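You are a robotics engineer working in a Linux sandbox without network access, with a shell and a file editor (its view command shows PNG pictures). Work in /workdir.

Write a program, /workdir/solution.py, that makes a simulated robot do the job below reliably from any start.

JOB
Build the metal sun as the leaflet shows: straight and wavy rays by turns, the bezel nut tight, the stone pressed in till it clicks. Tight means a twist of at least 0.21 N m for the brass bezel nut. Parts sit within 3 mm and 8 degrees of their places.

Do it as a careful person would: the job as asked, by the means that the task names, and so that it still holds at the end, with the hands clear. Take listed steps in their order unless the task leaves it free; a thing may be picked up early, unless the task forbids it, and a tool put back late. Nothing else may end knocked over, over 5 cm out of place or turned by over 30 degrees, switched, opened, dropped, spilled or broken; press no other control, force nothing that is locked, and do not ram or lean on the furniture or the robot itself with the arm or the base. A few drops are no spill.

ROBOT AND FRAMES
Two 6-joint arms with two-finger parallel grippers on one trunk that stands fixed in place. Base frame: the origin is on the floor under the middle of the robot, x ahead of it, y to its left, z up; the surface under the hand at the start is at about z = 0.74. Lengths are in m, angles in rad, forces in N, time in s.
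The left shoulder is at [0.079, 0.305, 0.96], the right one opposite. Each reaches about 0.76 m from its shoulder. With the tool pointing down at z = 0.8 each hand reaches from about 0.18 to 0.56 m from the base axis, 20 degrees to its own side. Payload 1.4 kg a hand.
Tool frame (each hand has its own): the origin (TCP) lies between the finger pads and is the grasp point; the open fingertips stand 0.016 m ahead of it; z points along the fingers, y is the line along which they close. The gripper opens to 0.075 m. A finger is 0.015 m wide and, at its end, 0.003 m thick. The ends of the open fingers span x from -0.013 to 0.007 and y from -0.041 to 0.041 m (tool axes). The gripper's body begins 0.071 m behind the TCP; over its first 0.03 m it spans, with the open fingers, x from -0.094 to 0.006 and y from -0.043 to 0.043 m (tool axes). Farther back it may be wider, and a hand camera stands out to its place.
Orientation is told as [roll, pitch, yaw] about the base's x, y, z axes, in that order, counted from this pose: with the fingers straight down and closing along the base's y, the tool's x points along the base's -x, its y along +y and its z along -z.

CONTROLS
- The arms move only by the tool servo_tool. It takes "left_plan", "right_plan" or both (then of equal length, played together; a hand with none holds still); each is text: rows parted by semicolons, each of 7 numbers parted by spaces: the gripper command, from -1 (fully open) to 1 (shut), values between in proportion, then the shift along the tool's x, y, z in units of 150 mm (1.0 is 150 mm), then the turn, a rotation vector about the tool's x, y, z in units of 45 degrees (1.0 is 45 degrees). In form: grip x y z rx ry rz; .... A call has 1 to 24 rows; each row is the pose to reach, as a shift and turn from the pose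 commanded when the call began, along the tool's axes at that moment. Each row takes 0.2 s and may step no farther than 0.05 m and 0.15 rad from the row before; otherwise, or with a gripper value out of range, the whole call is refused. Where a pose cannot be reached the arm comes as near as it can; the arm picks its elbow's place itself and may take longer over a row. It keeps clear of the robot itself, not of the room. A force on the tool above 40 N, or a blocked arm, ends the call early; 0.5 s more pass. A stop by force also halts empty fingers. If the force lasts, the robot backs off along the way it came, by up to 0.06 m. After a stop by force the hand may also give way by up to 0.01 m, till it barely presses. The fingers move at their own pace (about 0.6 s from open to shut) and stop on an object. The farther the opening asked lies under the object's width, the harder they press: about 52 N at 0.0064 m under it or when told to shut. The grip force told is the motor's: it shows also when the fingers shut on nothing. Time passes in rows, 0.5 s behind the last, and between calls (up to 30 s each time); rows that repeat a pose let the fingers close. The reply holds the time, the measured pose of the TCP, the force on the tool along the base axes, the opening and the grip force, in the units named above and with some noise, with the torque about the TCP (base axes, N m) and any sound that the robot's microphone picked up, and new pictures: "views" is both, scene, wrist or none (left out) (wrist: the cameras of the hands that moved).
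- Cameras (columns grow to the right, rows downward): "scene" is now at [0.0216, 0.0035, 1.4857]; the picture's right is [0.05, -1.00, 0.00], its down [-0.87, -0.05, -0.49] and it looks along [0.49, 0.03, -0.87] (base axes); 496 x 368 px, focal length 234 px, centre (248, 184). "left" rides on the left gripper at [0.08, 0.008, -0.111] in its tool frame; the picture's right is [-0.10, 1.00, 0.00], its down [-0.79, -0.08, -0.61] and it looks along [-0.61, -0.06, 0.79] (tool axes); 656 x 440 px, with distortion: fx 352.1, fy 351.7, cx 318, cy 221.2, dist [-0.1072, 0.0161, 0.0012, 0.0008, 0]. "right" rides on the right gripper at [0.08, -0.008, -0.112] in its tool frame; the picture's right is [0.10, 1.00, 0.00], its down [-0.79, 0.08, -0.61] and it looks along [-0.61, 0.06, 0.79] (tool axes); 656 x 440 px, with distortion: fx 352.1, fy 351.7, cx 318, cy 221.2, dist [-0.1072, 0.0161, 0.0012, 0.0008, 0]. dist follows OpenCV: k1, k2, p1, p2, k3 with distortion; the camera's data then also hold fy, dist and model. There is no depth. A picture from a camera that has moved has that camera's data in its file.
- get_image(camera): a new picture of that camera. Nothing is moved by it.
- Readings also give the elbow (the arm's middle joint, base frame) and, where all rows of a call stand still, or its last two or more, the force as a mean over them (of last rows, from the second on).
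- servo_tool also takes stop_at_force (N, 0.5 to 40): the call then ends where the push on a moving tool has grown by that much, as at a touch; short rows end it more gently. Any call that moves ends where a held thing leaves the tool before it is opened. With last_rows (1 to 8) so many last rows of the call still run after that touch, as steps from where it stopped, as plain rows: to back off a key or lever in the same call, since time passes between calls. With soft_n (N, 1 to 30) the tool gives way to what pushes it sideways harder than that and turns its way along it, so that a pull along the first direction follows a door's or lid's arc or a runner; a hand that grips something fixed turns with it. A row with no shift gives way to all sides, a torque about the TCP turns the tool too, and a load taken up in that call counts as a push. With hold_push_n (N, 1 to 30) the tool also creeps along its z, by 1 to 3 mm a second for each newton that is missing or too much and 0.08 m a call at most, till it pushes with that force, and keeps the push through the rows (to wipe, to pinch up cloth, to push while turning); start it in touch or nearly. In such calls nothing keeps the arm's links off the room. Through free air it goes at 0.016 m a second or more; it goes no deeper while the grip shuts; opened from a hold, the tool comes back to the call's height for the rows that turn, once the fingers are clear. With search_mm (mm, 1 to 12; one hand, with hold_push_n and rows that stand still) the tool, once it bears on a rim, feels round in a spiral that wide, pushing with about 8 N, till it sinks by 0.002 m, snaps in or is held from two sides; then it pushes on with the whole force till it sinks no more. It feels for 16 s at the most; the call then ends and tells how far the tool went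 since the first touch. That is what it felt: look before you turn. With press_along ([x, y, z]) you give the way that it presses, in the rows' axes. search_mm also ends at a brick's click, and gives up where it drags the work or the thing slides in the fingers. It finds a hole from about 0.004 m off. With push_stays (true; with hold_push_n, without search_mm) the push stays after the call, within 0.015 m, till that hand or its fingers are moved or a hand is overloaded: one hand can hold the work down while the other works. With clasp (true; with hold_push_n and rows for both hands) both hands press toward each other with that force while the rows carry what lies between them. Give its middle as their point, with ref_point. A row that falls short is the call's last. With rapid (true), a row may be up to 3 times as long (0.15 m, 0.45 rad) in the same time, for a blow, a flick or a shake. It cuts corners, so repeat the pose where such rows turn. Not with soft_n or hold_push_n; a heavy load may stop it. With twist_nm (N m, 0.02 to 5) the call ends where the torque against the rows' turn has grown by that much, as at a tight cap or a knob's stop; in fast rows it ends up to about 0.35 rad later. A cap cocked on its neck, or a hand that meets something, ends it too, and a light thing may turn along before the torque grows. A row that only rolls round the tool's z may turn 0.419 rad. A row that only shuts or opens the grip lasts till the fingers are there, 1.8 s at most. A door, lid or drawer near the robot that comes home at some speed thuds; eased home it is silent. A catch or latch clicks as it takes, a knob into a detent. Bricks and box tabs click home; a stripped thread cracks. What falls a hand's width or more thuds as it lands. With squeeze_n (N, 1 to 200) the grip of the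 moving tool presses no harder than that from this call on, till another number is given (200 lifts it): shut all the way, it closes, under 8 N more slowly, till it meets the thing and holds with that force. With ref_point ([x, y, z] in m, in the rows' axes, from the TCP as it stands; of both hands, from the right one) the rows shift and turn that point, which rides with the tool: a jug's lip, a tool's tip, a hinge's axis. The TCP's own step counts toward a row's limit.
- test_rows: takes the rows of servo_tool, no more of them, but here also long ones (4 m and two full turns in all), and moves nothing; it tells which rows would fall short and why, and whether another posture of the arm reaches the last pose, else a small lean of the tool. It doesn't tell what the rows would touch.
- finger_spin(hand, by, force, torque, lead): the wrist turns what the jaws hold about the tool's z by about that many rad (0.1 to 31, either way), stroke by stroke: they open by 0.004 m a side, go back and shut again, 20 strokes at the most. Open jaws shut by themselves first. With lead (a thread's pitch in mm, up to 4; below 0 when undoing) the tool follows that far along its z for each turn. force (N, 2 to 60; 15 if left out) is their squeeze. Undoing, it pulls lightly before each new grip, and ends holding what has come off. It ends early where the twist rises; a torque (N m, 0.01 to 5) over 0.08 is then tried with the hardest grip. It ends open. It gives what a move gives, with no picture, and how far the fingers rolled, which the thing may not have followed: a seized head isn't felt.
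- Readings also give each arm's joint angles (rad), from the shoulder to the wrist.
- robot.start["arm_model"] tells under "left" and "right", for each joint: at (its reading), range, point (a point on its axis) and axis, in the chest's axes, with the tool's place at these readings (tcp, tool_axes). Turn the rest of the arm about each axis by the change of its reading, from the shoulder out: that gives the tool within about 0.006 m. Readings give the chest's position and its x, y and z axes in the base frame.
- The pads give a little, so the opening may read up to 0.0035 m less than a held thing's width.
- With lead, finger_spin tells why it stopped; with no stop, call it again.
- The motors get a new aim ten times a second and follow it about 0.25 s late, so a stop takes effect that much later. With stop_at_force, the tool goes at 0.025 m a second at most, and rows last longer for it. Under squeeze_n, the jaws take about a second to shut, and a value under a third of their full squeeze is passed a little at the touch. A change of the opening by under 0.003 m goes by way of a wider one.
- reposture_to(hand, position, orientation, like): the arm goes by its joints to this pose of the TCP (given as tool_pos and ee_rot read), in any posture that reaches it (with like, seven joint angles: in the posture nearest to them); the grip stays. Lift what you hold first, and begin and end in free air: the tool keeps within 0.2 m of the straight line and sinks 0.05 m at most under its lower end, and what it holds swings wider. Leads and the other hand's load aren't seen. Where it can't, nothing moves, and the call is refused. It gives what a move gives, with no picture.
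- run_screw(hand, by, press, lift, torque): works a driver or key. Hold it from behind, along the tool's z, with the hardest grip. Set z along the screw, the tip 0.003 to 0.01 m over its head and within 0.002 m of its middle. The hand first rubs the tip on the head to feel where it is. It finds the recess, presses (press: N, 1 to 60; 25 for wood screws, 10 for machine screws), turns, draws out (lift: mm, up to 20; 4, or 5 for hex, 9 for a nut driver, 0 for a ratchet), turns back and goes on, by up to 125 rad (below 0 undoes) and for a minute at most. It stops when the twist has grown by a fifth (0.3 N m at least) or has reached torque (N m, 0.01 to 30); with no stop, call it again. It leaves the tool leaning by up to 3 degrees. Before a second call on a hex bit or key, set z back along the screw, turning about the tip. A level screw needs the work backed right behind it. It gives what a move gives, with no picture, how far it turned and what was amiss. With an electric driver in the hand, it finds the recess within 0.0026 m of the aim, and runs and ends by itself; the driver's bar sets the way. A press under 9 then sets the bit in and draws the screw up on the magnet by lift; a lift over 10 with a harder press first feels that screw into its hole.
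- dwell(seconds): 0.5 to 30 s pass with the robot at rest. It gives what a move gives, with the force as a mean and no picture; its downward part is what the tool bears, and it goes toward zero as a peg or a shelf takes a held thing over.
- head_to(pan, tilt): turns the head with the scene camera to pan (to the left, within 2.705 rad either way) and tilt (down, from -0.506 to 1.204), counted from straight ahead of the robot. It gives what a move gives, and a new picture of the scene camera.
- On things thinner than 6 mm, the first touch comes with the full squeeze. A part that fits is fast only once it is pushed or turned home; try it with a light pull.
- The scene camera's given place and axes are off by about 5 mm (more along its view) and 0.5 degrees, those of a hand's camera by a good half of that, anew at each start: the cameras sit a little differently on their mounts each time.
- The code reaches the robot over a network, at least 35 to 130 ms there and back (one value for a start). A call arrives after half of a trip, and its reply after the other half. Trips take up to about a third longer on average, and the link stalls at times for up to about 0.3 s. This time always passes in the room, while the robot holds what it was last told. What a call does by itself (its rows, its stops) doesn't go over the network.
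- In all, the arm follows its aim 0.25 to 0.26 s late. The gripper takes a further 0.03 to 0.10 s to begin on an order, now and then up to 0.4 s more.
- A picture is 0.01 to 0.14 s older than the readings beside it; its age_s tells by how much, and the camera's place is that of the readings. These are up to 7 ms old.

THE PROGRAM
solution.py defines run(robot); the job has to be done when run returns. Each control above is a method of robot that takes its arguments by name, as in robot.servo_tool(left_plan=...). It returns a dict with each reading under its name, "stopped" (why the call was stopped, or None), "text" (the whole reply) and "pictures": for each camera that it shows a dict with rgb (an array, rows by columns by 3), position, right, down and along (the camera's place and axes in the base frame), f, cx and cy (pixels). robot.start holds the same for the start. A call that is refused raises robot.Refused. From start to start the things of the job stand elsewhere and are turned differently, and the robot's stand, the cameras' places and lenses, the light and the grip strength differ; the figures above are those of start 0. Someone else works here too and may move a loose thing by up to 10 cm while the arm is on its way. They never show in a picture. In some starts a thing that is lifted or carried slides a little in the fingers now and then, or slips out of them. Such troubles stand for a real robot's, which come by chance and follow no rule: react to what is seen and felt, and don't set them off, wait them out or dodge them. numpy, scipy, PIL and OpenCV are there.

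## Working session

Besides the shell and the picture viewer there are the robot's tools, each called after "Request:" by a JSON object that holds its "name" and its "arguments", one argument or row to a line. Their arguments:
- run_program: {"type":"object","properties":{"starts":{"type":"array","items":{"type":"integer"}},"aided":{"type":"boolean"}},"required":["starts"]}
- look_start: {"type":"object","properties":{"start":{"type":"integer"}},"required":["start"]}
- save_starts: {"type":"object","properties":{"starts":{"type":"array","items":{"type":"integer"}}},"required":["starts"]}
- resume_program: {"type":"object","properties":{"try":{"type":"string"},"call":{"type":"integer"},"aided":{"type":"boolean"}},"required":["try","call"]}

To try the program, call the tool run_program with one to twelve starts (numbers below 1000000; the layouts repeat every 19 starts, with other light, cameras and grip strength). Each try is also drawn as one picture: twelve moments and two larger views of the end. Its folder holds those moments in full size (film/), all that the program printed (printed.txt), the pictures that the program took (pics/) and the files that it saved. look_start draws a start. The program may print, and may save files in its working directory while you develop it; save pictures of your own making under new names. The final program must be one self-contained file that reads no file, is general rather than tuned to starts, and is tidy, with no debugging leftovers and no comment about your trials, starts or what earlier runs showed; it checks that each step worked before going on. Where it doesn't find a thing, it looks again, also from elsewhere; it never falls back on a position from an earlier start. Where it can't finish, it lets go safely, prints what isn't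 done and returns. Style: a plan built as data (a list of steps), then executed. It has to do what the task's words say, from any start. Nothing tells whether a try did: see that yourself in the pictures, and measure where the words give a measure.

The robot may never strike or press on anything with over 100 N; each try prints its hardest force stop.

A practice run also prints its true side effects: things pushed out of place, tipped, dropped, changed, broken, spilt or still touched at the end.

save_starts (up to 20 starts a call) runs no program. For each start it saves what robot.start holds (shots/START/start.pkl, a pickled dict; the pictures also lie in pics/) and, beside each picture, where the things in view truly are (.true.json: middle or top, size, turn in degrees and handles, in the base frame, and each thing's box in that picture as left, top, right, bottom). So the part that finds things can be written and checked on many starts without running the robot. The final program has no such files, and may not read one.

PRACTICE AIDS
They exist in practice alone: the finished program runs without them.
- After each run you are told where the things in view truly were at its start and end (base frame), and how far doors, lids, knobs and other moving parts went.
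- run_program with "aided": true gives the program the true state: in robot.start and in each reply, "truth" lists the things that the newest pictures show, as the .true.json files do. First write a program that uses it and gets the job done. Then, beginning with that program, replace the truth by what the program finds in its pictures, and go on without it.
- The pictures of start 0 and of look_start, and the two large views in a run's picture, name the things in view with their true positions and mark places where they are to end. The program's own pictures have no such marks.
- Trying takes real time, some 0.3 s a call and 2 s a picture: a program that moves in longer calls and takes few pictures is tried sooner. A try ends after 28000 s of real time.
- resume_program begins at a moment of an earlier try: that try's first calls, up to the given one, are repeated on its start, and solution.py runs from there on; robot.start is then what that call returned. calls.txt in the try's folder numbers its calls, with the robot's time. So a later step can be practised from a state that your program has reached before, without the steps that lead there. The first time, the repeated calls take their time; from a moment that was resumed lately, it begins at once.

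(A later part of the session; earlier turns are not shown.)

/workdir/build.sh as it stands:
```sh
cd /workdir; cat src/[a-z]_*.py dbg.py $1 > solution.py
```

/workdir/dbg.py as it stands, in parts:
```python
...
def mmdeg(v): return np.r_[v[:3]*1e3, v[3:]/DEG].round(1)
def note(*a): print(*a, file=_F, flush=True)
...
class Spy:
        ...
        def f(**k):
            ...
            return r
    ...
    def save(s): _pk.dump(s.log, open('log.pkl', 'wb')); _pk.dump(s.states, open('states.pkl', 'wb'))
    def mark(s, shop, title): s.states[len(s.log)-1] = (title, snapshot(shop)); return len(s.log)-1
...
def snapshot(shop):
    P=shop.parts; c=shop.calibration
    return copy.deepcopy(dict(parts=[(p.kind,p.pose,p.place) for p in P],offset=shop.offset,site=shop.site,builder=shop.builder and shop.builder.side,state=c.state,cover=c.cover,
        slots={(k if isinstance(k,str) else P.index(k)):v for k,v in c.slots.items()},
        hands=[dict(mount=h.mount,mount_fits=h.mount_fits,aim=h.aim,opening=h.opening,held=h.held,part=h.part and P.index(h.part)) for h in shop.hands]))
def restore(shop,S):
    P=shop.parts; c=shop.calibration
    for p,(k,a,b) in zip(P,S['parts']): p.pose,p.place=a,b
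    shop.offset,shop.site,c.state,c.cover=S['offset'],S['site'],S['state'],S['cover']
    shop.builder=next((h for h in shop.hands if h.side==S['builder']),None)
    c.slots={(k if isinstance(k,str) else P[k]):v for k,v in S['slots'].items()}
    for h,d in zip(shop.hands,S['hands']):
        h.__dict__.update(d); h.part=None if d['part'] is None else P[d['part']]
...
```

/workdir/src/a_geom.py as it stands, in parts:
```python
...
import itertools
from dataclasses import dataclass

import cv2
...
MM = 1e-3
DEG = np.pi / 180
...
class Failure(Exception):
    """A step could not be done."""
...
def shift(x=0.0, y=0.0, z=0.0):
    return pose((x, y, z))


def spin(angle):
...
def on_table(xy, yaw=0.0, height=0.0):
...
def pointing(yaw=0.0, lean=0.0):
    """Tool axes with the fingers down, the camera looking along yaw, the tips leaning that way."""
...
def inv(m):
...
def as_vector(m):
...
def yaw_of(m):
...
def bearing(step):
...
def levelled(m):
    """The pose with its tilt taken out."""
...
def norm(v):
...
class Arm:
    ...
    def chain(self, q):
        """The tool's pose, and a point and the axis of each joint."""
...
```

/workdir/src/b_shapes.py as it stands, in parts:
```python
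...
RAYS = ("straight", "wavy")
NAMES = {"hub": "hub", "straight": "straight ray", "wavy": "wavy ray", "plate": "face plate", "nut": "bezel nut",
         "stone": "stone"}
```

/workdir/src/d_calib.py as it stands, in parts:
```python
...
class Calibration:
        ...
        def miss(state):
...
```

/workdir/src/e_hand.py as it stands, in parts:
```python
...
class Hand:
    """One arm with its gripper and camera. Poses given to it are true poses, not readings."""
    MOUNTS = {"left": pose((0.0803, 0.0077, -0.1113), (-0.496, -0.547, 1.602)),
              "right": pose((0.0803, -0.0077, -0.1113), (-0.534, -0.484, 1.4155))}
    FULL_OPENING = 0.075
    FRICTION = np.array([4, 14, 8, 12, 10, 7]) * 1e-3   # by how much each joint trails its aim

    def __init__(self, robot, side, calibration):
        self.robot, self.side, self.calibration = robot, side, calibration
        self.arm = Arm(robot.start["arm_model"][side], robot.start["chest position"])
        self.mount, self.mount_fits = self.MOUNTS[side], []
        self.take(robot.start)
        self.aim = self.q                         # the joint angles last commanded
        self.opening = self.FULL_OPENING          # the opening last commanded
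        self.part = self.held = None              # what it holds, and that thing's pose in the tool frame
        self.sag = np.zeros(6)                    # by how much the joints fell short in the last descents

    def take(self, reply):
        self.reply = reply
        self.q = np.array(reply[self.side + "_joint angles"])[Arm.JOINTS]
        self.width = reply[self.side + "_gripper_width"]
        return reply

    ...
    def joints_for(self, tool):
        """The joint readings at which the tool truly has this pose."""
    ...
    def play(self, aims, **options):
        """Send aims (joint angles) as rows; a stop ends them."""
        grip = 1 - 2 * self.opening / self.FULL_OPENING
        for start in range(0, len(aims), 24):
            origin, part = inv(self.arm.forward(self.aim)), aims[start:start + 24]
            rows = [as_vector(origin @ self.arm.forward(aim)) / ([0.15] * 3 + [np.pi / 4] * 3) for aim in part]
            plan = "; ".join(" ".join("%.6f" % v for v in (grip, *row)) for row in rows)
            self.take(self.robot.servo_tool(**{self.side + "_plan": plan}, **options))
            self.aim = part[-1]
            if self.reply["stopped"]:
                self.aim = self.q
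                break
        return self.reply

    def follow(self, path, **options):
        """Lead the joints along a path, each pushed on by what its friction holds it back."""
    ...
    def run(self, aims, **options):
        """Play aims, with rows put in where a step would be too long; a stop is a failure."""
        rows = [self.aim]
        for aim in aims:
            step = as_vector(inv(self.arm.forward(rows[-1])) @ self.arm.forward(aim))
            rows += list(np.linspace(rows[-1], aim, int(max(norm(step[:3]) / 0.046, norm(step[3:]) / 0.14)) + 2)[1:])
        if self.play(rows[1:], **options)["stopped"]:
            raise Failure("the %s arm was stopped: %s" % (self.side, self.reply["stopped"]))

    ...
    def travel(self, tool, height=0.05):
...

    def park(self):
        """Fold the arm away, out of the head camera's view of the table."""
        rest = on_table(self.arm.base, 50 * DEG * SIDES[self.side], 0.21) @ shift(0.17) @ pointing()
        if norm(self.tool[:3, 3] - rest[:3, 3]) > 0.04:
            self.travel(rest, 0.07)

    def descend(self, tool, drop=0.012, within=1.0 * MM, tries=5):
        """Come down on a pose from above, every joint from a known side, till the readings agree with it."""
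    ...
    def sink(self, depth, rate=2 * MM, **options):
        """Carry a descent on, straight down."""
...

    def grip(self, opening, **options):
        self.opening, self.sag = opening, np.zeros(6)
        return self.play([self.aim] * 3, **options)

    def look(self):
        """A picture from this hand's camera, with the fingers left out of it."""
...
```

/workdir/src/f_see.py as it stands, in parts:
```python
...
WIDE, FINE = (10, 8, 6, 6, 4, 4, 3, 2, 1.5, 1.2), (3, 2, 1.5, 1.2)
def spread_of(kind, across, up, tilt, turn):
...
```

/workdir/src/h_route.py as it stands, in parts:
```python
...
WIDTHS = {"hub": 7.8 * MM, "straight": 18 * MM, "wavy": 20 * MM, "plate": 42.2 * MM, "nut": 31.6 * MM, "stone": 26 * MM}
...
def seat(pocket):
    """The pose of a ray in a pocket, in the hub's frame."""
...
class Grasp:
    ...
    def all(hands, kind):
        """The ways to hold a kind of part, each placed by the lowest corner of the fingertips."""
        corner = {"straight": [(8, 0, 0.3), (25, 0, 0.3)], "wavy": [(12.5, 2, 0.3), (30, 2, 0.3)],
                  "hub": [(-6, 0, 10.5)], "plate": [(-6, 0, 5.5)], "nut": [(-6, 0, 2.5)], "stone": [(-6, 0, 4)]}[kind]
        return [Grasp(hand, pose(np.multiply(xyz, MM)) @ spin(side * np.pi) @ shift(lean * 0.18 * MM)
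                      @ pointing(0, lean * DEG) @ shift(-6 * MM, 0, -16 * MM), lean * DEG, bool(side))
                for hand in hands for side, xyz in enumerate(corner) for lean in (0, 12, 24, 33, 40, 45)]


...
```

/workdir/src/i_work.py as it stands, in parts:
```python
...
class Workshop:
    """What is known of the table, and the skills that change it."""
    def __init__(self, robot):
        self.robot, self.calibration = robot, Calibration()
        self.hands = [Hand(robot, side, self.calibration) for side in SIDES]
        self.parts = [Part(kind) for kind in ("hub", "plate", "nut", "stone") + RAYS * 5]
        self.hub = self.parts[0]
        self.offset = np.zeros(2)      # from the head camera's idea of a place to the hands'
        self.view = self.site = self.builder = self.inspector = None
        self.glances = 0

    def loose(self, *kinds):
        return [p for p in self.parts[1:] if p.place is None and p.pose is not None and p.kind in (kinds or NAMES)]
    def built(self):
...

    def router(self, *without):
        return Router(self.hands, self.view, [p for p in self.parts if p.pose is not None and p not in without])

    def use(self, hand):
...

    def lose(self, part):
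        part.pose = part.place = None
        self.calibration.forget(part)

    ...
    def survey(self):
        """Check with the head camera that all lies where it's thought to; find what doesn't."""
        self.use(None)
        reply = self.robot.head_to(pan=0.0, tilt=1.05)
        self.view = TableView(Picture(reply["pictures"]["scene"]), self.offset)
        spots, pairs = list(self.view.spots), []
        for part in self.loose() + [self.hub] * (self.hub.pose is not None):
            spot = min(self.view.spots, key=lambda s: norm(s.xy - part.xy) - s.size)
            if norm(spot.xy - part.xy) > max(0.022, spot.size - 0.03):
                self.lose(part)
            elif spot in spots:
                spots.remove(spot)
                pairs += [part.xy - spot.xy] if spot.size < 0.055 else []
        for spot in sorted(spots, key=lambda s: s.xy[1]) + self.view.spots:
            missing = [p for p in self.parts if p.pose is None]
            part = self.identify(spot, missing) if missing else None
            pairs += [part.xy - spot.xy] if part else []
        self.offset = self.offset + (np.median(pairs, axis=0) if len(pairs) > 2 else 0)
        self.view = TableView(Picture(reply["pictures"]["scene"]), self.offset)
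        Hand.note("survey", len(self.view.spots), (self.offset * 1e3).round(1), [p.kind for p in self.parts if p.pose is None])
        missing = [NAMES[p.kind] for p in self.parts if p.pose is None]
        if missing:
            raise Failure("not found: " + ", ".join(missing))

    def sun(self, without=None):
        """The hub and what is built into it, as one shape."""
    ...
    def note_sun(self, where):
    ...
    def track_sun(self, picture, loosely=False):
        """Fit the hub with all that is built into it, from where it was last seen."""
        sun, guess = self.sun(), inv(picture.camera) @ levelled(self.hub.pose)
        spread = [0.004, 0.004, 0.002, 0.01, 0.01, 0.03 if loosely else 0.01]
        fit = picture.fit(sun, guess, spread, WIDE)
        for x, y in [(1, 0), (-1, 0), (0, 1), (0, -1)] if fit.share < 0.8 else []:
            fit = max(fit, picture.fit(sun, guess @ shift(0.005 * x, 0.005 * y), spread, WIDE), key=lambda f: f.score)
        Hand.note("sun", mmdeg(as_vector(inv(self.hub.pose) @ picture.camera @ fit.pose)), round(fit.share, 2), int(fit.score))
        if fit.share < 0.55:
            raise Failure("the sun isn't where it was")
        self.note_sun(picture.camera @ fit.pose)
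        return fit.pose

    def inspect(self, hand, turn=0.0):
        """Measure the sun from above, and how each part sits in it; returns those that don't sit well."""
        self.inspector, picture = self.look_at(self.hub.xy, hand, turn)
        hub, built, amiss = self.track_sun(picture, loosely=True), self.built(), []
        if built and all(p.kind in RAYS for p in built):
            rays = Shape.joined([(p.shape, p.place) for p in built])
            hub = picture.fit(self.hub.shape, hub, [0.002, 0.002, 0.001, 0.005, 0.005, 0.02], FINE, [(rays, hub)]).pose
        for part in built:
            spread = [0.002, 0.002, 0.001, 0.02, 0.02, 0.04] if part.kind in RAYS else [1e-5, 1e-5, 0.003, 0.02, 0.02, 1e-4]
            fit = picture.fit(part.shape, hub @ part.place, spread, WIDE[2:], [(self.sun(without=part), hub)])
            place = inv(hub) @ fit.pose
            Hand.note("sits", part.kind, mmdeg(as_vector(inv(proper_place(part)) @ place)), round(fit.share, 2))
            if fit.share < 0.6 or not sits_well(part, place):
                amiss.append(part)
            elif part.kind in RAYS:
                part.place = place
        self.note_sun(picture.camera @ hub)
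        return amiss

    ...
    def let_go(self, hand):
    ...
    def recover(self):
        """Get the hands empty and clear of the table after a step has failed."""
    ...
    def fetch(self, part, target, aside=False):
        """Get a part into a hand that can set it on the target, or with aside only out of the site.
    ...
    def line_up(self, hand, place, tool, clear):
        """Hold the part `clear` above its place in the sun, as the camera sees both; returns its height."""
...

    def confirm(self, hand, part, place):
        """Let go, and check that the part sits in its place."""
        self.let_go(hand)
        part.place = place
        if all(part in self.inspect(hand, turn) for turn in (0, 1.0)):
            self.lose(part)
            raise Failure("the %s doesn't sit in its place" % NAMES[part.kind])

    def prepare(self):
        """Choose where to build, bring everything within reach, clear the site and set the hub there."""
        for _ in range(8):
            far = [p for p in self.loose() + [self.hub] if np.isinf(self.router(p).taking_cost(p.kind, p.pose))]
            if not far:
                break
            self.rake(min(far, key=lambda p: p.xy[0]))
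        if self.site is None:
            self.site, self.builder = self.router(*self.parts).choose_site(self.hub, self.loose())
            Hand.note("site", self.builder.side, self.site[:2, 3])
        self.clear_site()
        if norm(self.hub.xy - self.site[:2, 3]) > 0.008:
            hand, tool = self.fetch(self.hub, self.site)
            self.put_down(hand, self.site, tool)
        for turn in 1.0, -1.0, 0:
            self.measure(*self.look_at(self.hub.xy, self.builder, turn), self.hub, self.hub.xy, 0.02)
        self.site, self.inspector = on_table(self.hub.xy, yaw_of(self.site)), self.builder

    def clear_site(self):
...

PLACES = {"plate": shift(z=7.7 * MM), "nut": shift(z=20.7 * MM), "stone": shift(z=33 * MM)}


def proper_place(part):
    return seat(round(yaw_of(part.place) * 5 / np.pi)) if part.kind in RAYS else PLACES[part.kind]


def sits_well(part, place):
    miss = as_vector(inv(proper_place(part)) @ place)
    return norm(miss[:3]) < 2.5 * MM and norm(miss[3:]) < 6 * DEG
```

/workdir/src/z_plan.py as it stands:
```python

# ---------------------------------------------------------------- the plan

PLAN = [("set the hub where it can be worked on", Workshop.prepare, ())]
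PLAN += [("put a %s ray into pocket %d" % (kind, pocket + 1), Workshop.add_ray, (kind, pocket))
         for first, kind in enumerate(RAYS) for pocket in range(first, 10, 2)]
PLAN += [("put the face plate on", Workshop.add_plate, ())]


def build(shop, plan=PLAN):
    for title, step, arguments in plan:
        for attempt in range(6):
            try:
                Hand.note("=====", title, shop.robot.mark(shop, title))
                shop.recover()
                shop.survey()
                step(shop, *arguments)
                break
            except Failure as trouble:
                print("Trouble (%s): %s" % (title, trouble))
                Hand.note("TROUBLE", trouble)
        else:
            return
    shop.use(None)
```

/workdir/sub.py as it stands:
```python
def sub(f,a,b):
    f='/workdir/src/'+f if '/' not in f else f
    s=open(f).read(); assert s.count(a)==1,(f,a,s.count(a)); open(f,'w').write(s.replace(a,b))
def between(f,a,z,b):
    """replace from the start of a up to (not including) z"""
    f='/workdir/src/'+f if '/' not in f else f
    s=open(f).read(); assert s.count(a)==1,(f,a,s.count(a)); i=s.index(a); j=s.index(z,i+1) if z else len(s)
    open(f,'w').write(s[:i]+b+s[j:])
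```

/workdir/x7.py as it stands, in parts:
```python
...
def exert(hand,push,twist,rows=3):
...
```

```bash
cd /workdir && cat > ta.py <<'E'
from sub import *
sub('e_hand.py','''   # by how much each joint trails its aim
''','''   # by how much each joint trails its aim
    STIFFNESS = np.array([80, 80, 80, 40, 10, 10])      # N m for each rad beyond that
''')
sub('e_hand.py','''a step would be too long; a stop is a failure."""''','''a step would be too long; a stop not asked for is a failure."""''')
sub('e_hand.py','''["stopped"]:
            raise''','''["stopped"] and not options:
            raise''')
sub('e_hand.py','''    def grip(self, opening, **options):
        self.opening, self.sag = opening, np.zeros(6)
        return self.play([self.aim] * 3, **options)
''','''    def exert(self, push, twist=0.0):
        """Strain the joints for a push straight down (N) and a clockwise twist (N m); returns the twist felt."""
        tool, points, axes = self.arm.chain(self.q)
        strain = -(np.cross(axes, tool[:3, 3] - points)[:, 2] * push + axes[:, 2] * twist) / self.STIFFNESS
        aim = self.q + strain + 0.7 * np.clip(2 * strain, -self.FRICTION, self.FRICTION)
        self.run([(self.aim + aim) / 2] + [aim] * 3)
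        return self.reply[self.side + "_moment"][2]

    def screw(self, centre, angle):
        """Turn clockwise round an upright axis, bearing down lightly, till the twist rises."""
        start, axis, count = inv(shift(*centre)) @ self.tool, shift(*centre), int(angle / 0.13) + 1
        self.follow([self.joints_for(shift(z=-0.003 * min(i / 4, 1)) @ axis @ spin(-angle * i / count) @ start)
                     for i in range(1, count + 1)], twist_nm=0.16)
        return self.reply[self.side + "_moment"][2]

    def grip(self, opening):
        self.opening, self.sag = opening, np.zeros(6)
        return self.play([self.aim] * 3)
''')
sub('h_route.py','''"nut": [(-6, 0, 2.5)], "stone": [(-6, 0, 4)]''','''"nut": [(-6, 0, 3)], "stone": [(-6, 0, 4.5)]''')
between('i_work.py','''        for part in built:
            spread = [0.002''','''        self.note_sun(picture.camera @ hub)
        return amiss''','''        for part in built:
            place, share = self.seating(picture, hub, part)
            if share < (0.6 if part.kind in RAYS else 0.45) or not sits_well(part, place):
                amiss.append(part)
            elif part.kind in RAYS:
                part.place = place
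''')
sub('i_work.py','''    def inspect(self, hand''','''    def seating(self, picture, hub, part):
        """A built-in part's pose in the hub's frame as the picture shows it, and the share of its edges found."""
        behind = [(self.sun(without=part), hub)]
        if part.kind in RAYS:
            fit = picture.fit(part.shape, hub @ part.place, spread_of(part.kind, 0.002, 0.001, 0.02, 0.04), WIDE[2:], behind)
        else:
            spread = spread_of(part.kind, 0.001 if part.kind == "stone" else 1e-5, 0.003, 0.02, 0)
            fit = max((picture.fit(part.shape, hub @ shift(z=z * MM) @ part.place, spread, FINE * 2, behind)
                       for z in (-1, 0, 1)), key=lambda f: f.score)
        Hand.note("sits", part.kind, mmdeg(as_vector(inv(proper_place(part)) @ inv(hub) @ fit.pose)), round(fit.share, 2))
        return inv(hub) @ fit.pose, fit.share

    def inspect(self, hand''')
sub('i_work.py','''        Hand.note("sun", mmdeg''','''        for angle in np.r_[1:13, -12:0] * 3 * DEG if fit.share < 0.65 else []:
            fit = max(fit, picture.fit(sun, guess @ spin(angle), spread, WIDE), key=lambda f: f.score)
        Hand.note("sun", mmdeg''')
sub('i_work.py','''

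PLACES = {''','''
    def over_stud(self, height, turn):
        """The builder's tool upright on the stud's axis, its fingertips this high over the table."""
        outward = bearing(self.hub.xy - self.builder.arm.base)
        return on_table(self.hub.xy, outward + turn, height + 0.016) @ pointing()

    def start_nut(self):
        """Set the nut on the stud and turn it till a light pull shows that the thread has caught."""
        nut, = self.loose("nut")
        hand, _ = self.fetch(nut, levelled(self.hub.pose) @ PLACES["nut"])
        for _ in range(4):
            hand.sink(self.line_up(hand, PLACES["nut"], self.over_stud(0, STROKE / 2), 0.012) - THREAD + 0.003)
            hand.screw(self.hub.xy, STROKE)
            hand.exert(0)
            low = hand.tool[2, 3]
            hand.exert(-6)
            rise = hand.tool[2, 3] - low
            hand.exert(0)
            Hand.note("PULL", round(rise * 1e3, 1), hand.reply[hand.side + "_force"])
            if rise < 0.0025:
                nut.place = shift(z=THREAD - PITCH * STROKE / (2 * np.pi)) @ PLACES["nut"]
                return self.let_go(hand)
        raise Failure("the nut doesn't catch on the stud")

    def grip_nut(self, nut, turn):
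        """Measure how high the nut stands on the stud, and close the builder's fingers on it."""
        hand = self.use(self.builder)
        hand.opening = WIDTHS["nut"] + 0.018
        hand.travel(self.over_stud(nut.place[2, 3] + 0.018, turn), 0.04)
        picture = hand.look()
        place, share = self.seating(picture, self.track_sun(picture, loosely=True), nut)
        if share < 0.4:
            self.lose(nut)
            raise Failure("the nut isn't on the stud")
        nut.place = shift(z=place[2, 3])
        hand.descend(self.over_stud(place[2, 3] + 0.0045, turn), within=1.2 * MM, tries=3)
        hand.grip(0)
        if abs(hand.width - WIDTHS["nut"] + 0.0015) > 0.003:
            raise Failure("the fingers didn't close on the nut")
        return hand

    def tighten_nut(self):
        """Run the nut down stroke by stroke, then tighten it with a push that keeps the sun from spinning."""
        nut, idle, resisted = self.parts[2], [0.05], False
        for _ in range(24):
            hand = self.grip_nut(nut, STROKE / 2)
            gap = nut.place[2, 3] - PLACES["nut"][2, 3]
            if gap < (2.5 if resisted else 0.6) * MM:
                hand.exert(HOLD_DOWN)
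                felt = []
                for twist in np.arange(0.35, 1.2, 0.05):
                    felt.append(hand.exert(HOLD_DOWN, twist) - np.median(idle))
                    if len(felt) > 2 and np.mean(felt[-3:]) > 1.5 * TIGHT:
                        break
                self.twist = max(np.convolve(felt, np.ones(3) / 3, "valid"))
                Hand.note("TWIST", np.round(felt, 2), np.round(idle, 2), hand.q[5])
                resisted = True
            else:
                idle.append(hand.screw(self.hub.xy, STROKE))
                resisted = bool(hand.reply["stopped"])
                nut.place = shift(z=-PITCH * STROKE / (2 * np.pi) * (not resisted)) @ nut.place
            hand.exert(0)
            hand.grip(WIDTHS["nut"] + 0.018)
            if self.twist > 1.25 * TIGHT:
                nut.place = PLACES["nut"]
                return self.let_go(hand)
        raise Failure("the nut doesn't get tight")

    def add_stone(self):
        stone, = self.loose("stone")
        hand, tool = self.fetch(stone, levelled(self.hub.pose) @ PLACES["stone"])
        height, start = self.line_up(hand, PLACES["stone"], tool, 0.008), hand.tool[2, 3]
        hand.sink(height - 0.001)
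        Hand.note("STONE", height, start - hand.tool[2, 3], hand.reply[hand.side + "_force"])
        for push in 4, 8, 12, 16:
            hand.exert(push)
            Hand.note("  push", push, start - hand.tool[2, 3], hand.reply[hand.side + "_force"])
        hand.exert(0)
        self.let_go(hand)
        stone.place = shift(z=0.002) @ PLACES["stone"]
        self.inspect(hand)

    def press_stone(self):
        hand = self.use(self.builder)
        hand.opening = 0
        hand.travel(self.over_stud(0.07, 0))
        self.track_sun(hand.look())
        hand.descend(self.over_stud(0.056, 0))
        start = hand.tool[2, 3]
        hand.sink(0.008)
        for push in range(4, 36, 4):
            hand.exert(push)
            Hand.note("  press", push, start - hand.tool[2, 3], hand.reply[hand.side + "_force"])
        hand.exert(0)
        self.let_go(hand)
        self.inspect(hand)


TIGHT, HOLD_DOWN = 0.21, 12.0                       # N m, N
THREAD, PITCH, STROKE = 7 * MM, 1.25 * MM, 2.85     # the nut's travel, and the turn of one stroke
PLACES = {''')
sub('i_work.py','''        self.glances = 0
''','''        self.glances = 0
        self.twist, self.clicked = 0.0, False     # how tight the nut is; whether the stone has clicked
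''')
sub('z_plan.py','''Workshop.add_plate, ())]''','''Workshop.add_plate, ()),
         ("start the bezel nut on the stud", Workshop.start_nut, ()),
         ("screw the bezel nut tight", Workshop.tighten_nut, ()),
         ("set the stone on the bezel", Workshop.add_stone, ()),
         ("press the stone in", Workshop.press_stone, ())]''')
E
python ta.py && cat > x8.py <<'E'
def run(robot):
    robot=Spy(robot); shop=Workshop(robot)
    try:
        c=robot.start['clock']
        restore(shop,_pk.load(open('/workdir/runs/012_start3/snap370.pkl' if c<900 else '/workdir/runs/012_start13/snap567.pkl','rb')))
        build(shop,PLAN[-4:])
    finally: robot.save()
E
sh build.sh x8.py; python -c "import lib"
```

```text
(no output)
```

Request:
{"name": "resume_program", "arguments": {
  "try": "012_start13",
  "call": 567,
  "aided": true
}}

```text
start 13: the program ran to its end; ended at 1748 s after 229 calls; force stops 0; side effects: none; picture: runs/017_start13/film.png
truly, at the start (base frame, m): sun hub middle [0.621, -0.13, 0.754], turned -89.0 degrees; straight brass ray middle [0.47, -0.061, 0.745], turned -30.0 degrees; wavy copper ray middle [0.593, -0.256, 0.745], turned -90.0 degrees; straight brass ray middle [0.508, -0.155, 0.745], turned 103.0 degrees; wavy copper ray middle [0.521, 0.175, 0.745], turned -68.0 degrees; straight brass ray middle [0.598, 0.172, 0.745], turned 74.0 degrees; wavy copper ray middle [0.364, -0.19, 0.745], turned 19.0 degrees; straight brass ray middle [0.707, -0.237, 0.745], turned -73.0 degrees; wavy copper ray middle [0.591, 0.026, 0.745], turned -59.0 degrees; straight brass ray middle [0.478, 0.04, 0.745], turned 20.0 degrees; wavy copper ray middle [0.531, -0.307, 0.745], turned -119.0 degrees; copper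 face plate middle [0.406, 0.176, 0.747], turned -101.0 degrees; brass bezel nut middle [0.457, -0.402, 0.748], turned 39.0 degrees; polish tin middle [0.52, 0.625, 0.748], turned -98.0 degrees
truly, at the end (base frame, m): sun hub middle [0.49, -0.37, 0.754], turned -156.0 degrees; straight brass ray middle [0.481, -0.295, 0.745], turned 97.0 degrees; wavy copper ray middle [0.427, -0.401, 0.745], turned -155.0 degrees; straight brass ray middle [0.56, -0.339, 0.745], turned 25.0 degrees; wavy copper ray middle [0.56, -0.383, 0.745], turned -10.0 degrees; straight brass ray middle [0.542, -0.427, 0.745], turned -47.0 degrees; wavy copper ray middle [0.524, -0.308, 0.745], turned 61.0 degrees; straight brass ray middle [0.417, -0.356, 0.745], turned 169.0 degrees; wavy copper ray middle [0.5, -0.44, 0.745], turned -81.0 degrees; straight brass ray middle [0.454, -0.436, 0.745], turned -118.0 degrees; wavy copper ray middle [0.442, -0.319, 0.745], turned 133.0 degrees; copper face plate middle [0.49, -0.371, 0.755], turned -148.0 degrees; brass bezel nut middle [0.49, -0.37, 0.769], turned 17.0 degrees; turquoise centre stone middle [0.49, -0.37, 0.781], turned 82.0 degrees
```

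```bash
cd /workdir; grep -v -E '^(descend|# pic|measure|# [0-9]+ head_to)' runs/017_start13/dbg.txt | cut -c1-260
```

```text
===== start the bezel nut on the stud 0
survey 3 [-4.9  2.7] []
sun [-1.7  1.1 -0.3  0.5  0.2  0.1] 0.91 3503
sits plate [-0.  -0.  -2.1 -1.4  0.5 -0. ] 0.71
sits straight [-0.6 -0.3 -0.6  0.  -0.1  1.7] 0.98
sits wavy [-0.5 -0.3 -1.   0.  -0.1  0.8] 0.94
sits straight [ 0.7  0.2 -0.3 -0.2  0.2 -0.8] 0.97
sits wavy [-0.9 -0.4  0.1  0.1 -0.4  1.5] 0.98
sits straight [-0.6 -0.2 -0.7 -0.2  0.8 -0.5] 1.0
sits wavy [-0.6 -0.2 -1.  -0.6  0.3 -1.2] 0.95
sits straight [-0.  -0.4  0.3  0.6 -0.2  0.3] 0.99
sits wavy [-1.  -0.3  0.1  0.4 -0.4 -0.1] 0.99
sits straight [ 0.9 -0.2  0.2 -0.4 -0.4 -0.2] 0.93
sits wavy [-0.5  0.1 -1.3 -0.7 -0.1 -0.4] 0.97
take r nut 0  0.031
held nut [-0.   1.  -0.3  0.5  0.1 -0. ] 0.76 271
sun [-0.6 -1.5 -0.6  0.   0.1 -0.4] 0.9 3352
MISS [ -1.    5.7  17.9   0.9   0.3 -45.5]
held nut [-0.1  0.2 -0.2  0.4  0.1 -0. ] 0.74 253
sun [ 2.6  0.4  0.7 -0.3 -0.3  0.3] 0.89 3507
MISS [ -2.1   0.3  10.9   0.7   0.4 -45.6]
held nut [ 0.  -0.1  0.3  0.3  0.1  0. ] 0.77 261
sun [-1.  -0.  -0.4  0.1  0.1 -0. ] 0.89 3462
MISS [  0.6  -0.3  12.7   0.4  -0.1 -45.7]
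PULL 1.0 [-1.2, 0.4, 0.1]
===== screw the bezel nut tight 28
survey 2 [-4.9  2.7] []
sun [ 0.   0.   0.3 -0.   0.3  0. ] 0.88 3566
sits nut [-0.   0.   6.4 -0.9 -0.1 -0. ] 0.74
sun [ 0.9  0.1  0.1  0.1 -0.2  0. ] 0.86 3601
sits nut [-0.  -0.   5.8 -0.7  0.  -0. ] 0.69
sun [-0.2  0.4 -0.3  0.1  0.1 -0. ] 0.86 3501
sits nut [-0.  -0.   5.4 -0.8  0.1 -0. ] 0.73
sun [ 0.2 -0.2  0.3 -0.1 -0.2 -0.1] 0.86 3544
sits nut [-0.  -0.   5.2 -0.6  0.2 -0. ] 0.66
sun [-0.4  0.4 -0.3  0.   0.1 -0. ] 0.87 3525
sits nut [-0.   0.   4.7 -0.5 -0.4  0. ] 0.79
sun [ 1.  -0.8  0.8 -0.  -0.2 -0.1] 0.85 3481
sits nut [-0.   0.   4.  -0.4 -0.5  0. ] 0.7
sun [-0.2  0.6 -0.2 -0.   0.1  0.1] 0.86 3479
sits nut [-0.  -0.   3.4 -0.6  0.5 -0. ] 0.71
sun [ 0.   0.  -0.3  0.2 -0.1 -0. ] 0.87 3487
sits nut [-0.  -0.   3.2 -0.5  0.5 -0. ] 0.74
sun [-0.3  0.3  0.1 -0.1  0.1 -0. ] 0.86 3470
sits nut [-0.   0.   2.4 -0.3 -0.3  0. ] 0.74
sun [ 0.3 -0.  -0.1 -0.  -0.2 -0.1] 0.85 3401
sits nut [-0.   0.   1.9 -0.6 -0.3  0. ] 0.79
sun [-0.2  0.5 -0.4  0.   0.1  0. ] 0.84 3407
sits nut [-0.  -0.   1.5 -0.4  0.1 -0. ] 0.69
sun [-0.1 -0.4 -0.1 -0.1 -0.1 -0.1] 0.84 3344
sits nut [-0.   0.   0.8 -0.6 -0.4  0. ] 0.7
# 133 servo_tool stopped in row 12 (right hand): the torque grew by the amount asked; the commanded pose is now the measured one {}
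sun [-0.7  0.1  1.3  0.2  0.2 -1.2] 0.76 2829
sits nut [-0.  -0.  -0.1 -0.4  0.1 -0. ] 0.78
TWIST [0.03 0.08 0.13 0.2  0.23 0.2  0.19 0.24 0.26 0.26 0.29 0.3  0.33 0.4 ] [ 0.05  0.07  0.02  0.04  0.04  0.07  0.05  0.03  0.07  0.06  0.04  0.08 -0.02] -1.087
===== set the stone on the bezel 159
survey 2 [-4.9  2.7] []
take r stone 40  0.0246
take r stone 0  0.0246
held stone [-0.3  0.9  0.6 -0.5 -0.2 -0. ] 0.99 159
sun [-4.  -1.1 -1.  -0.5 -0.2 -1.7] 0.81 2723
MISS [  0.8  -0.8  16.3   1.1  -0.2 127.8]
held stone [ 0.1 -0.3  0.5 -0.4 -0.1 -0. ] 0.99 171
sun [ 1.4  1.6 -0.3 -0.1  0.   0.3] 0.81 2855
MISS [ -2.   -1.    7.5   0.1  -0.6 126.8]
held stone [ 0.1 -0.1  0.2 -0.3 -0.   0. ] 0.99 167
sun [ 0.6 -0.1  0.7  0.  -0.1  0. ] 0.82 2827
MISS [ -0.8   0.2   7.6   0.1  -0.4 127. ]
held stone [-0.  -0.1  0.  -0.1 -0.  -0. ] 0.99 170
sun [ 0.2 -0.  -0.1  0.  -0.  -0. ] 0.82 2844
MISS [  0.   -0.4   8.7  -0.1   0.2 126.8]
STONE 0.008662759226332296 0.005177007930440292 [0.2, -0.2, 2.4]
  push 4 0.0071952001767163765 [0.2, -0.9, 4.4]
  push 8 0.008148416583285356 [1.4, -0.6, 10.5]
  push 12 0.008375650916811916 [1.8, -0.5, 15.2]
  push 16 0.009441897847949576 [-1.1, -0.2, 17.2]
sun [-1.5  0.4  0.5 -0.7  1.   0.1] 0.81 2637
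sits plate [ 0.   0.  -0.1  0.5 -0.1  0. ] 0.57
sits nut [-0.  -0.   0.4 -0.4  0.8  0. ] 0.84
sits stone [ 0.  -0.4  0.3  0.   0.2  0. ] 0.96
sits straight [-1.1 -0.1 -0.7 -0.1 -0.1  0.5] 0.9
sits wavy [-0.5 -0.3 -0.9 -0.4 -0.3  0.5] 0.99
sits straight [ 0.5 -0.5 -0.3 -0.   0.1 -0.1] 0.99
sits wavy [-0.8 -0.2 -0.3 -0.1 -0.2  0.6] 0.87
sits straight [ 0.2 -0.2 -0.4 -0.4  0.1  0.1] 0.99
sits wavy [ 0.4 -0.4 -0.6 -0.4 -0.2  0.4] 0.97
sits straight [-2.1 -0.5  0.   0.5 -0.3  1. ] 0.99
sits wavy [-1.1 -0.5 -0.6  0.5  0.5  1.9] 0.98
sits straight [ 0.  -0.9 -0.  -0.4 -0.4 -0. ] 0.95
sits wavy [-0.  -0.4 -1.3 -0.5  0.1  1.1] 0.95
===== press the stone in 207
survey 1 [-4.9  2.7] []
sun [ 0.2 -0.3  0.2  0.1 -0.2 -0. ] 0.91 3742
# 216 servo_tool None {'heard': 'snap'}
  press 4 0.008921053530164258 [1.8, -0.9, 4.9]
  press 8 0.009407064508245577 [2.0, -0.3, 9.5]
  press 12 0.010135064430486729 [1.3, 0.0, 12.3]
  press 16 0.010731216543178768 [-1.1, -0.3, 15.6]
  press 20 0.011370641315230023 [3.1, -0.2, 20.9]
  press 24 0.012906707959444041 [2.5, -0.2, 23.5]
  press 28 0.013673303376221524 [3.0, 0.6, 27.6]
  press 32 0.018248106281156584 [1.5, 0.0, 28.9]
sun [-0.  -2.3  0.4 -0.3 -0.1 -0.3] 0.91 3746
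sits plate [-0.  -0.  -0.3  0.6 -0.4 -0. ] 0.55
sits nut [-0.  -0.   0.2 -0.6  0.8  0. ] 0.83
sits stone [ 0.  -0.3 -0.4  0.   0.2  0. ] 0.95
sits straight [-1.  -0.  -0.7 -0.1 -0.1  0.1] 0.9
sits wavy [-0.5 -0.3 -0.9 -0.6 -0.4  0.5] 1.0
sits straight [ 0.5 -0.4 -0.4 -0.   0.1 -0.2] 0.99
sits wavy [-0.9 -0.2 -0.6 -0.2 -0.   0.5] 0.92
sits straight [ 0.2 -0.1 -0.3 -0.6 -0.   0.1] 0.99
sits wavy [ 0.3 -0.4 -0.6 -0.3 -0.4  0.3] 0.96
sits straight [-2.1 -0.6  0.   0.5 -0.5  0.9] 0.99
sits wavy [-0.9 -0.4 -0.9  0.5  0.8  2.1] 0.99
sits straight [-0.1 -0.9 -0.1 -0.3 -0.4  0. ] 0.92
sits wavy [ 0.1 -0.4 -1.3 -0.5  0.1  1.1] 0.97
```

View /workdir/runs/017_start13/film.png

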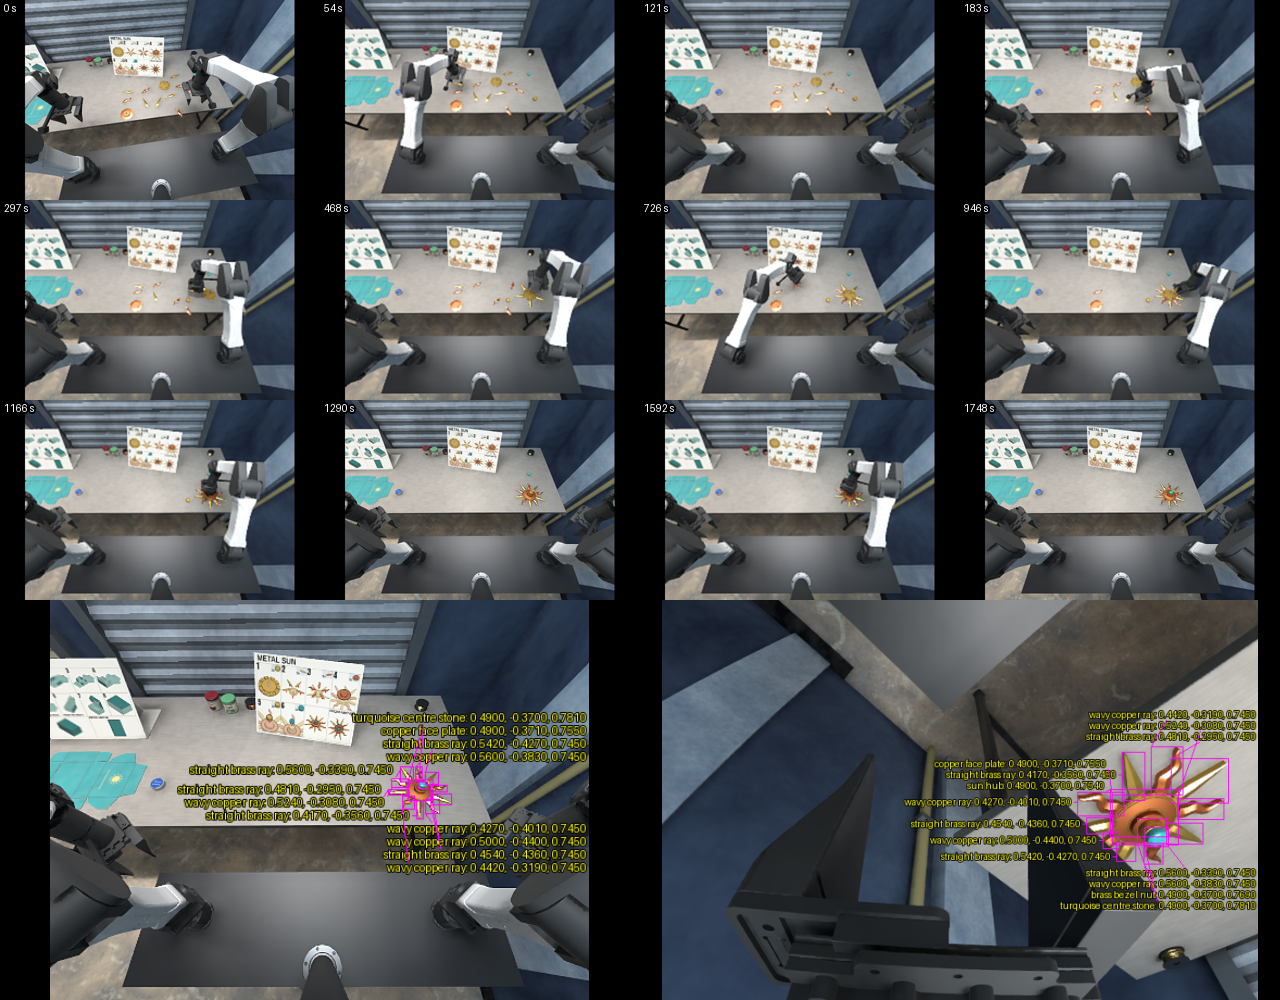

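```bash
cd /workdir && python --version
cat > ta.py <<'E'
from sub import *
sub('e_hand.py','''        self.reply = reply
''','''        self.reply = reply
        self.heard += str(reply.get("heard", ""))
''')
sub('e_hand.py','''        self.take(robot.start)
''','''        self.heard = ""                           # the sounds picked up during this hand's moves
        self.take(robot.start)
''')
between('i_work.py','''    def add_stone(self):''','''

TIGHT, HOLD''','''    def add_stone(self):
        stone, = self.loose("stone")
        hand, tool = self.fetch(stone, levelled(self.hub.pose) @ PLACES["stone"])
        height, hand.heard = self.line_up(hand, PLACES["stone"], tool, 0.008), ""
        hand.sink(height - 0.001)
        hand.exert(6)
        hand.exert(0)
        self.clicked = hand.heard_click()
        self.confirm(hand, stone, PLACES["stone"])

    def press_stone(self):
        """Press on the stone's top with shut fingertips, harder and harder, till it clicks."""
        hand, top = self.use(self.builder), PLACES["stone"][2, 3] + 0.015
        hand.opening, hand.heard = 0, ""
        hand.travel(self.over_stud(top + 0.02, 0))
        self.track_sun(hand.look(), loosely=True)
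        hand.descend(self.over_stud(top + 0.007, 0), within=0.8 * MM)
        hand.sink(0.007)
        for push in range(4, 25, 4):
            hand.exert(push)
            Hand.note("  press", push, hand.reply[hand.side + "_force"])
            if hand.heard_click():
                break
        hand.exert(0)
        self.clicked = hand.heard_click()
        self.let_go(hand)
        if not self.clicked:
            self.check(hand)
            raise Failure("the stone hasn't clicked")

    def last_look(self):
        self.check(self.builder)
        self.finished = True
''')
sub('e_hand.py','''    def grip(self, opening):''','''    def heard_click(self):
        return "snap" in self.heard or "click" in self.heard

    def grip(self, opening):''')
between('i_work.py','''    def confirm(self, hand, part, place):''','''    def prepare(self):''','''    def confirm(self, hand, part, place):
        """Let go, and check that the part sits in its place."""
        self.let_go(hand)
        part.place = place
        self.check(hand)

    def check(self, hand):
        """Look the sun over; what doesn't sit well in three views counts as loose again, unless it's shut in."""
        amiss = self.built()
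        for turn in 0, 1.0, -1.0:
            amiss = [p for p in self.inspect(hand, turn) if p in amiss] if amiss else []
        top = max(p.place[2, 3] for p in self.built())
        for part in amiss:
            if part.place[2, 3] > top - 0.004 and not self.clicked:
                self.lose(part)
        if amiss:
            raise Failure("not seated: " + ", ".join(NAMES[p.kind] for p in amiss))

''')
sub('i_work.py','''        self.site, self.inspector = on_table(self.hub.xy, yaw_of(self.site)), self.builder
''','''        self.site, self.inspector, self.ready = on_table(self.hub.xy, yaw_of(self.site)), self.builder, True
''')
sub('i_work.py','''        self.twist, self.clicked = 0.0, False     # how tight the nut is; whether the stone has clicked
''','''        self.twist = 0.0               # how tight the nut is (N m)
        self.ready = self.clicked = self.finished = False
''')
sub('i_work.py','''    def router(self, *without):''','''    def has(self, kind, pocket=None):
        return any(p.kind == kind and pocket in (None, pocket_of(p.place)) for p in self.built())

    def router(self, *without):''')
sub('i_work.py','''def proper_place(part):
    return seat(round(yaw_of(part.place) * 5 / np.pi)) if''','''def pocket_of(place):
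    return round(yaw_of(place) * 5 / np.pi) % 10


def proper_place(part):
    return seat(pocket_of(part.place)) if''')
sub('i_work.py','''    return norm(miss[:3]) < 2.5 * MM and''','''    return norm(miss[:2]) < 2.6 * MM and miss[2] < 2.5 * MM and''')
sub('i_work.py','''else 0.45) or not''','''else 0.4) or not''')
sub('i_work.py','''np.arange(0.35, 1.2, 0.05)''','''np.arange(0.45, 1.5, 0.06)''')
sub('i_work.py','''> 1.5 * TIGHT:''','''> 1.6 * TIGHT:''')
open('/workdir/src/z_plan.py','w').write('''

# ---------------------------------------------------------------- the plan

@dataclass
class Step:
    title: str
    skill: Callable     # does the step, or raises Failure
    done: Callable      # tells whether the step is done
    arguments: tuple = ()


PLAN = [
    Step("set the hub where it can be worked on", Workshop.prepare, lambda shop: shop.ready),
    *(Step("put a %s ray into pocket %d" % (kind, pocket + 1), Workshop.add_ray, Workshop.has, (kind, pocket))
      for first, kind in enumerate(RAYS) for pocket in range(first, 10, 2)),
    Step("put the face plate on", Workshop.add_plate, lambda shop: shop.has("plate")),
    Step("start the bezel nut on the stud", Workshop.start_nut, lambda shop: shop.has("nut")),
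    Step("screw the bezel nut tight", Workshop.tighten_nut, lambda shop: shop.twist > 1.25 * TIGHT),
    Step("set the stone on the bezel", Workshop.add_stone, lambda shop: shop.has("stone")),
    Step("press the stone in till it clicks", Workshop.press_stone, lambda shop: shop.clicked),
    Step("look the finished sun over", Workshop.last_look, lambda shop: shop.finished),
]
ATTEMPTS = 8


def build(shop):
    """Work on the first step that isn't done, till none is left; returns those that are left."""
    attempts = Counter()
    while True:
        left = [step for step in PLAN if not step.done(shop, *step.arguments)]
        if not left or attempts[left[0].title] == ATTEMPTS:
            return left
        step = left[0]
        attempts[step.title] += 1
        try:
            Hand.note("=====", step.title, shop.robot.mark(shop, step.title))
            shop.recover()
            shop.survey()
            if not step.done(shop, *step.arguments):
                step.skill(shop, *step.arguments)
        except Failure as trouble:
            print("Trouble (%s): %s." % (step.title, trouble))
            Hand.note("TROUBLE", trouble)


def run(robot):
    shop = Workshop(robot)
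    left = build(shop)
    for finish in shop.recover, shop.park:
        try:
            finish()
        except Failure as trouble:
            print("Trouble (getting the hands clear): %s." % trouble)
    if left:
        print("Not done: %s." % "; ".join(step.title for step in left))
    else:
        print("The sun is built: the nut is tightened with %.2f N m, and the stone has clicked." % shop.twist)
''')
sub('i_work.py','''    def lose(self, part):''','''    def park(self):
        self.use(None)

    def lose(self, part):''')
sub('i_work.py','''        self.use(None)
        reply''','''        self.park()
        reply''')
sub('a_geom.py','''from dataclasses import dataclass
''','''from collections import Counter
from dataclasses import dataclass
from typing import Callable
''')
sub('/workdir/dbg.py','''offset=shop.offset,''','''flags=dict(ready=shop.ready,twist=shop.twist,clicked=shop.clicked),offset=shop.offset,''')
sub('/workdir/dbg.py','''    shop.builder=next''','''    shop.__dict__.update(S.get('flags',dict(ready=True)))
    shop.builder=next''')
E
python ta.py && cat > x3.py <<'E'
_run=run
def run(robot):
    robot=Spy(robot)
    try: _run(robot)
    finally: robot.save()
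E
sh build.sh x3.py; python -c "import lib"; python - <<'E'
import pickle
L=pickle.load(open('/workdir/runs/017_start13/log.pkl','rb'))
for i in range(212,219): print(i,L[i][0],L[i][2].get('right_force'),L[i][2].get('heard'), len(L[i][1].get('right_plan','').split(';')))
print(L[216][2]['text'][-300:])
E
```

```text
Python 3.13.15
212 servo_tool [-0.7, 0.8, 1.4] None 9
213 servo_tool [-2.8, -0.1, 0.9] None 9
214 servo_tool [0.2, -0.4, 0.5] None 9
215 servo_tool [-0.7, 0.3, 1.7] None 6
216 servo_tool [1.8, -0.9, 4.9] snap 4
217 servo_tool [2.0, -0.3, 9.5] None 4
218 servo_tool [1.3, 0.0, 12.3] None 4
 0.984, 0.0, 1.075, 1.105, 1.555, 0.037]
right_elbow: [0.297, -0.3399, 1.1061]
right joints allow a turn about the tool's z of: [2.094, -2.094]
chest position: [-0.0003, -0.0, 0.96]
chest axes: [[1.0, 0.0, 0.0001], [0.0, 1.0, -0.0001], [-0.0001, 0.0001, 1.0]]
head pan, tilt: [0.0, 1.049]
heard: snap
```

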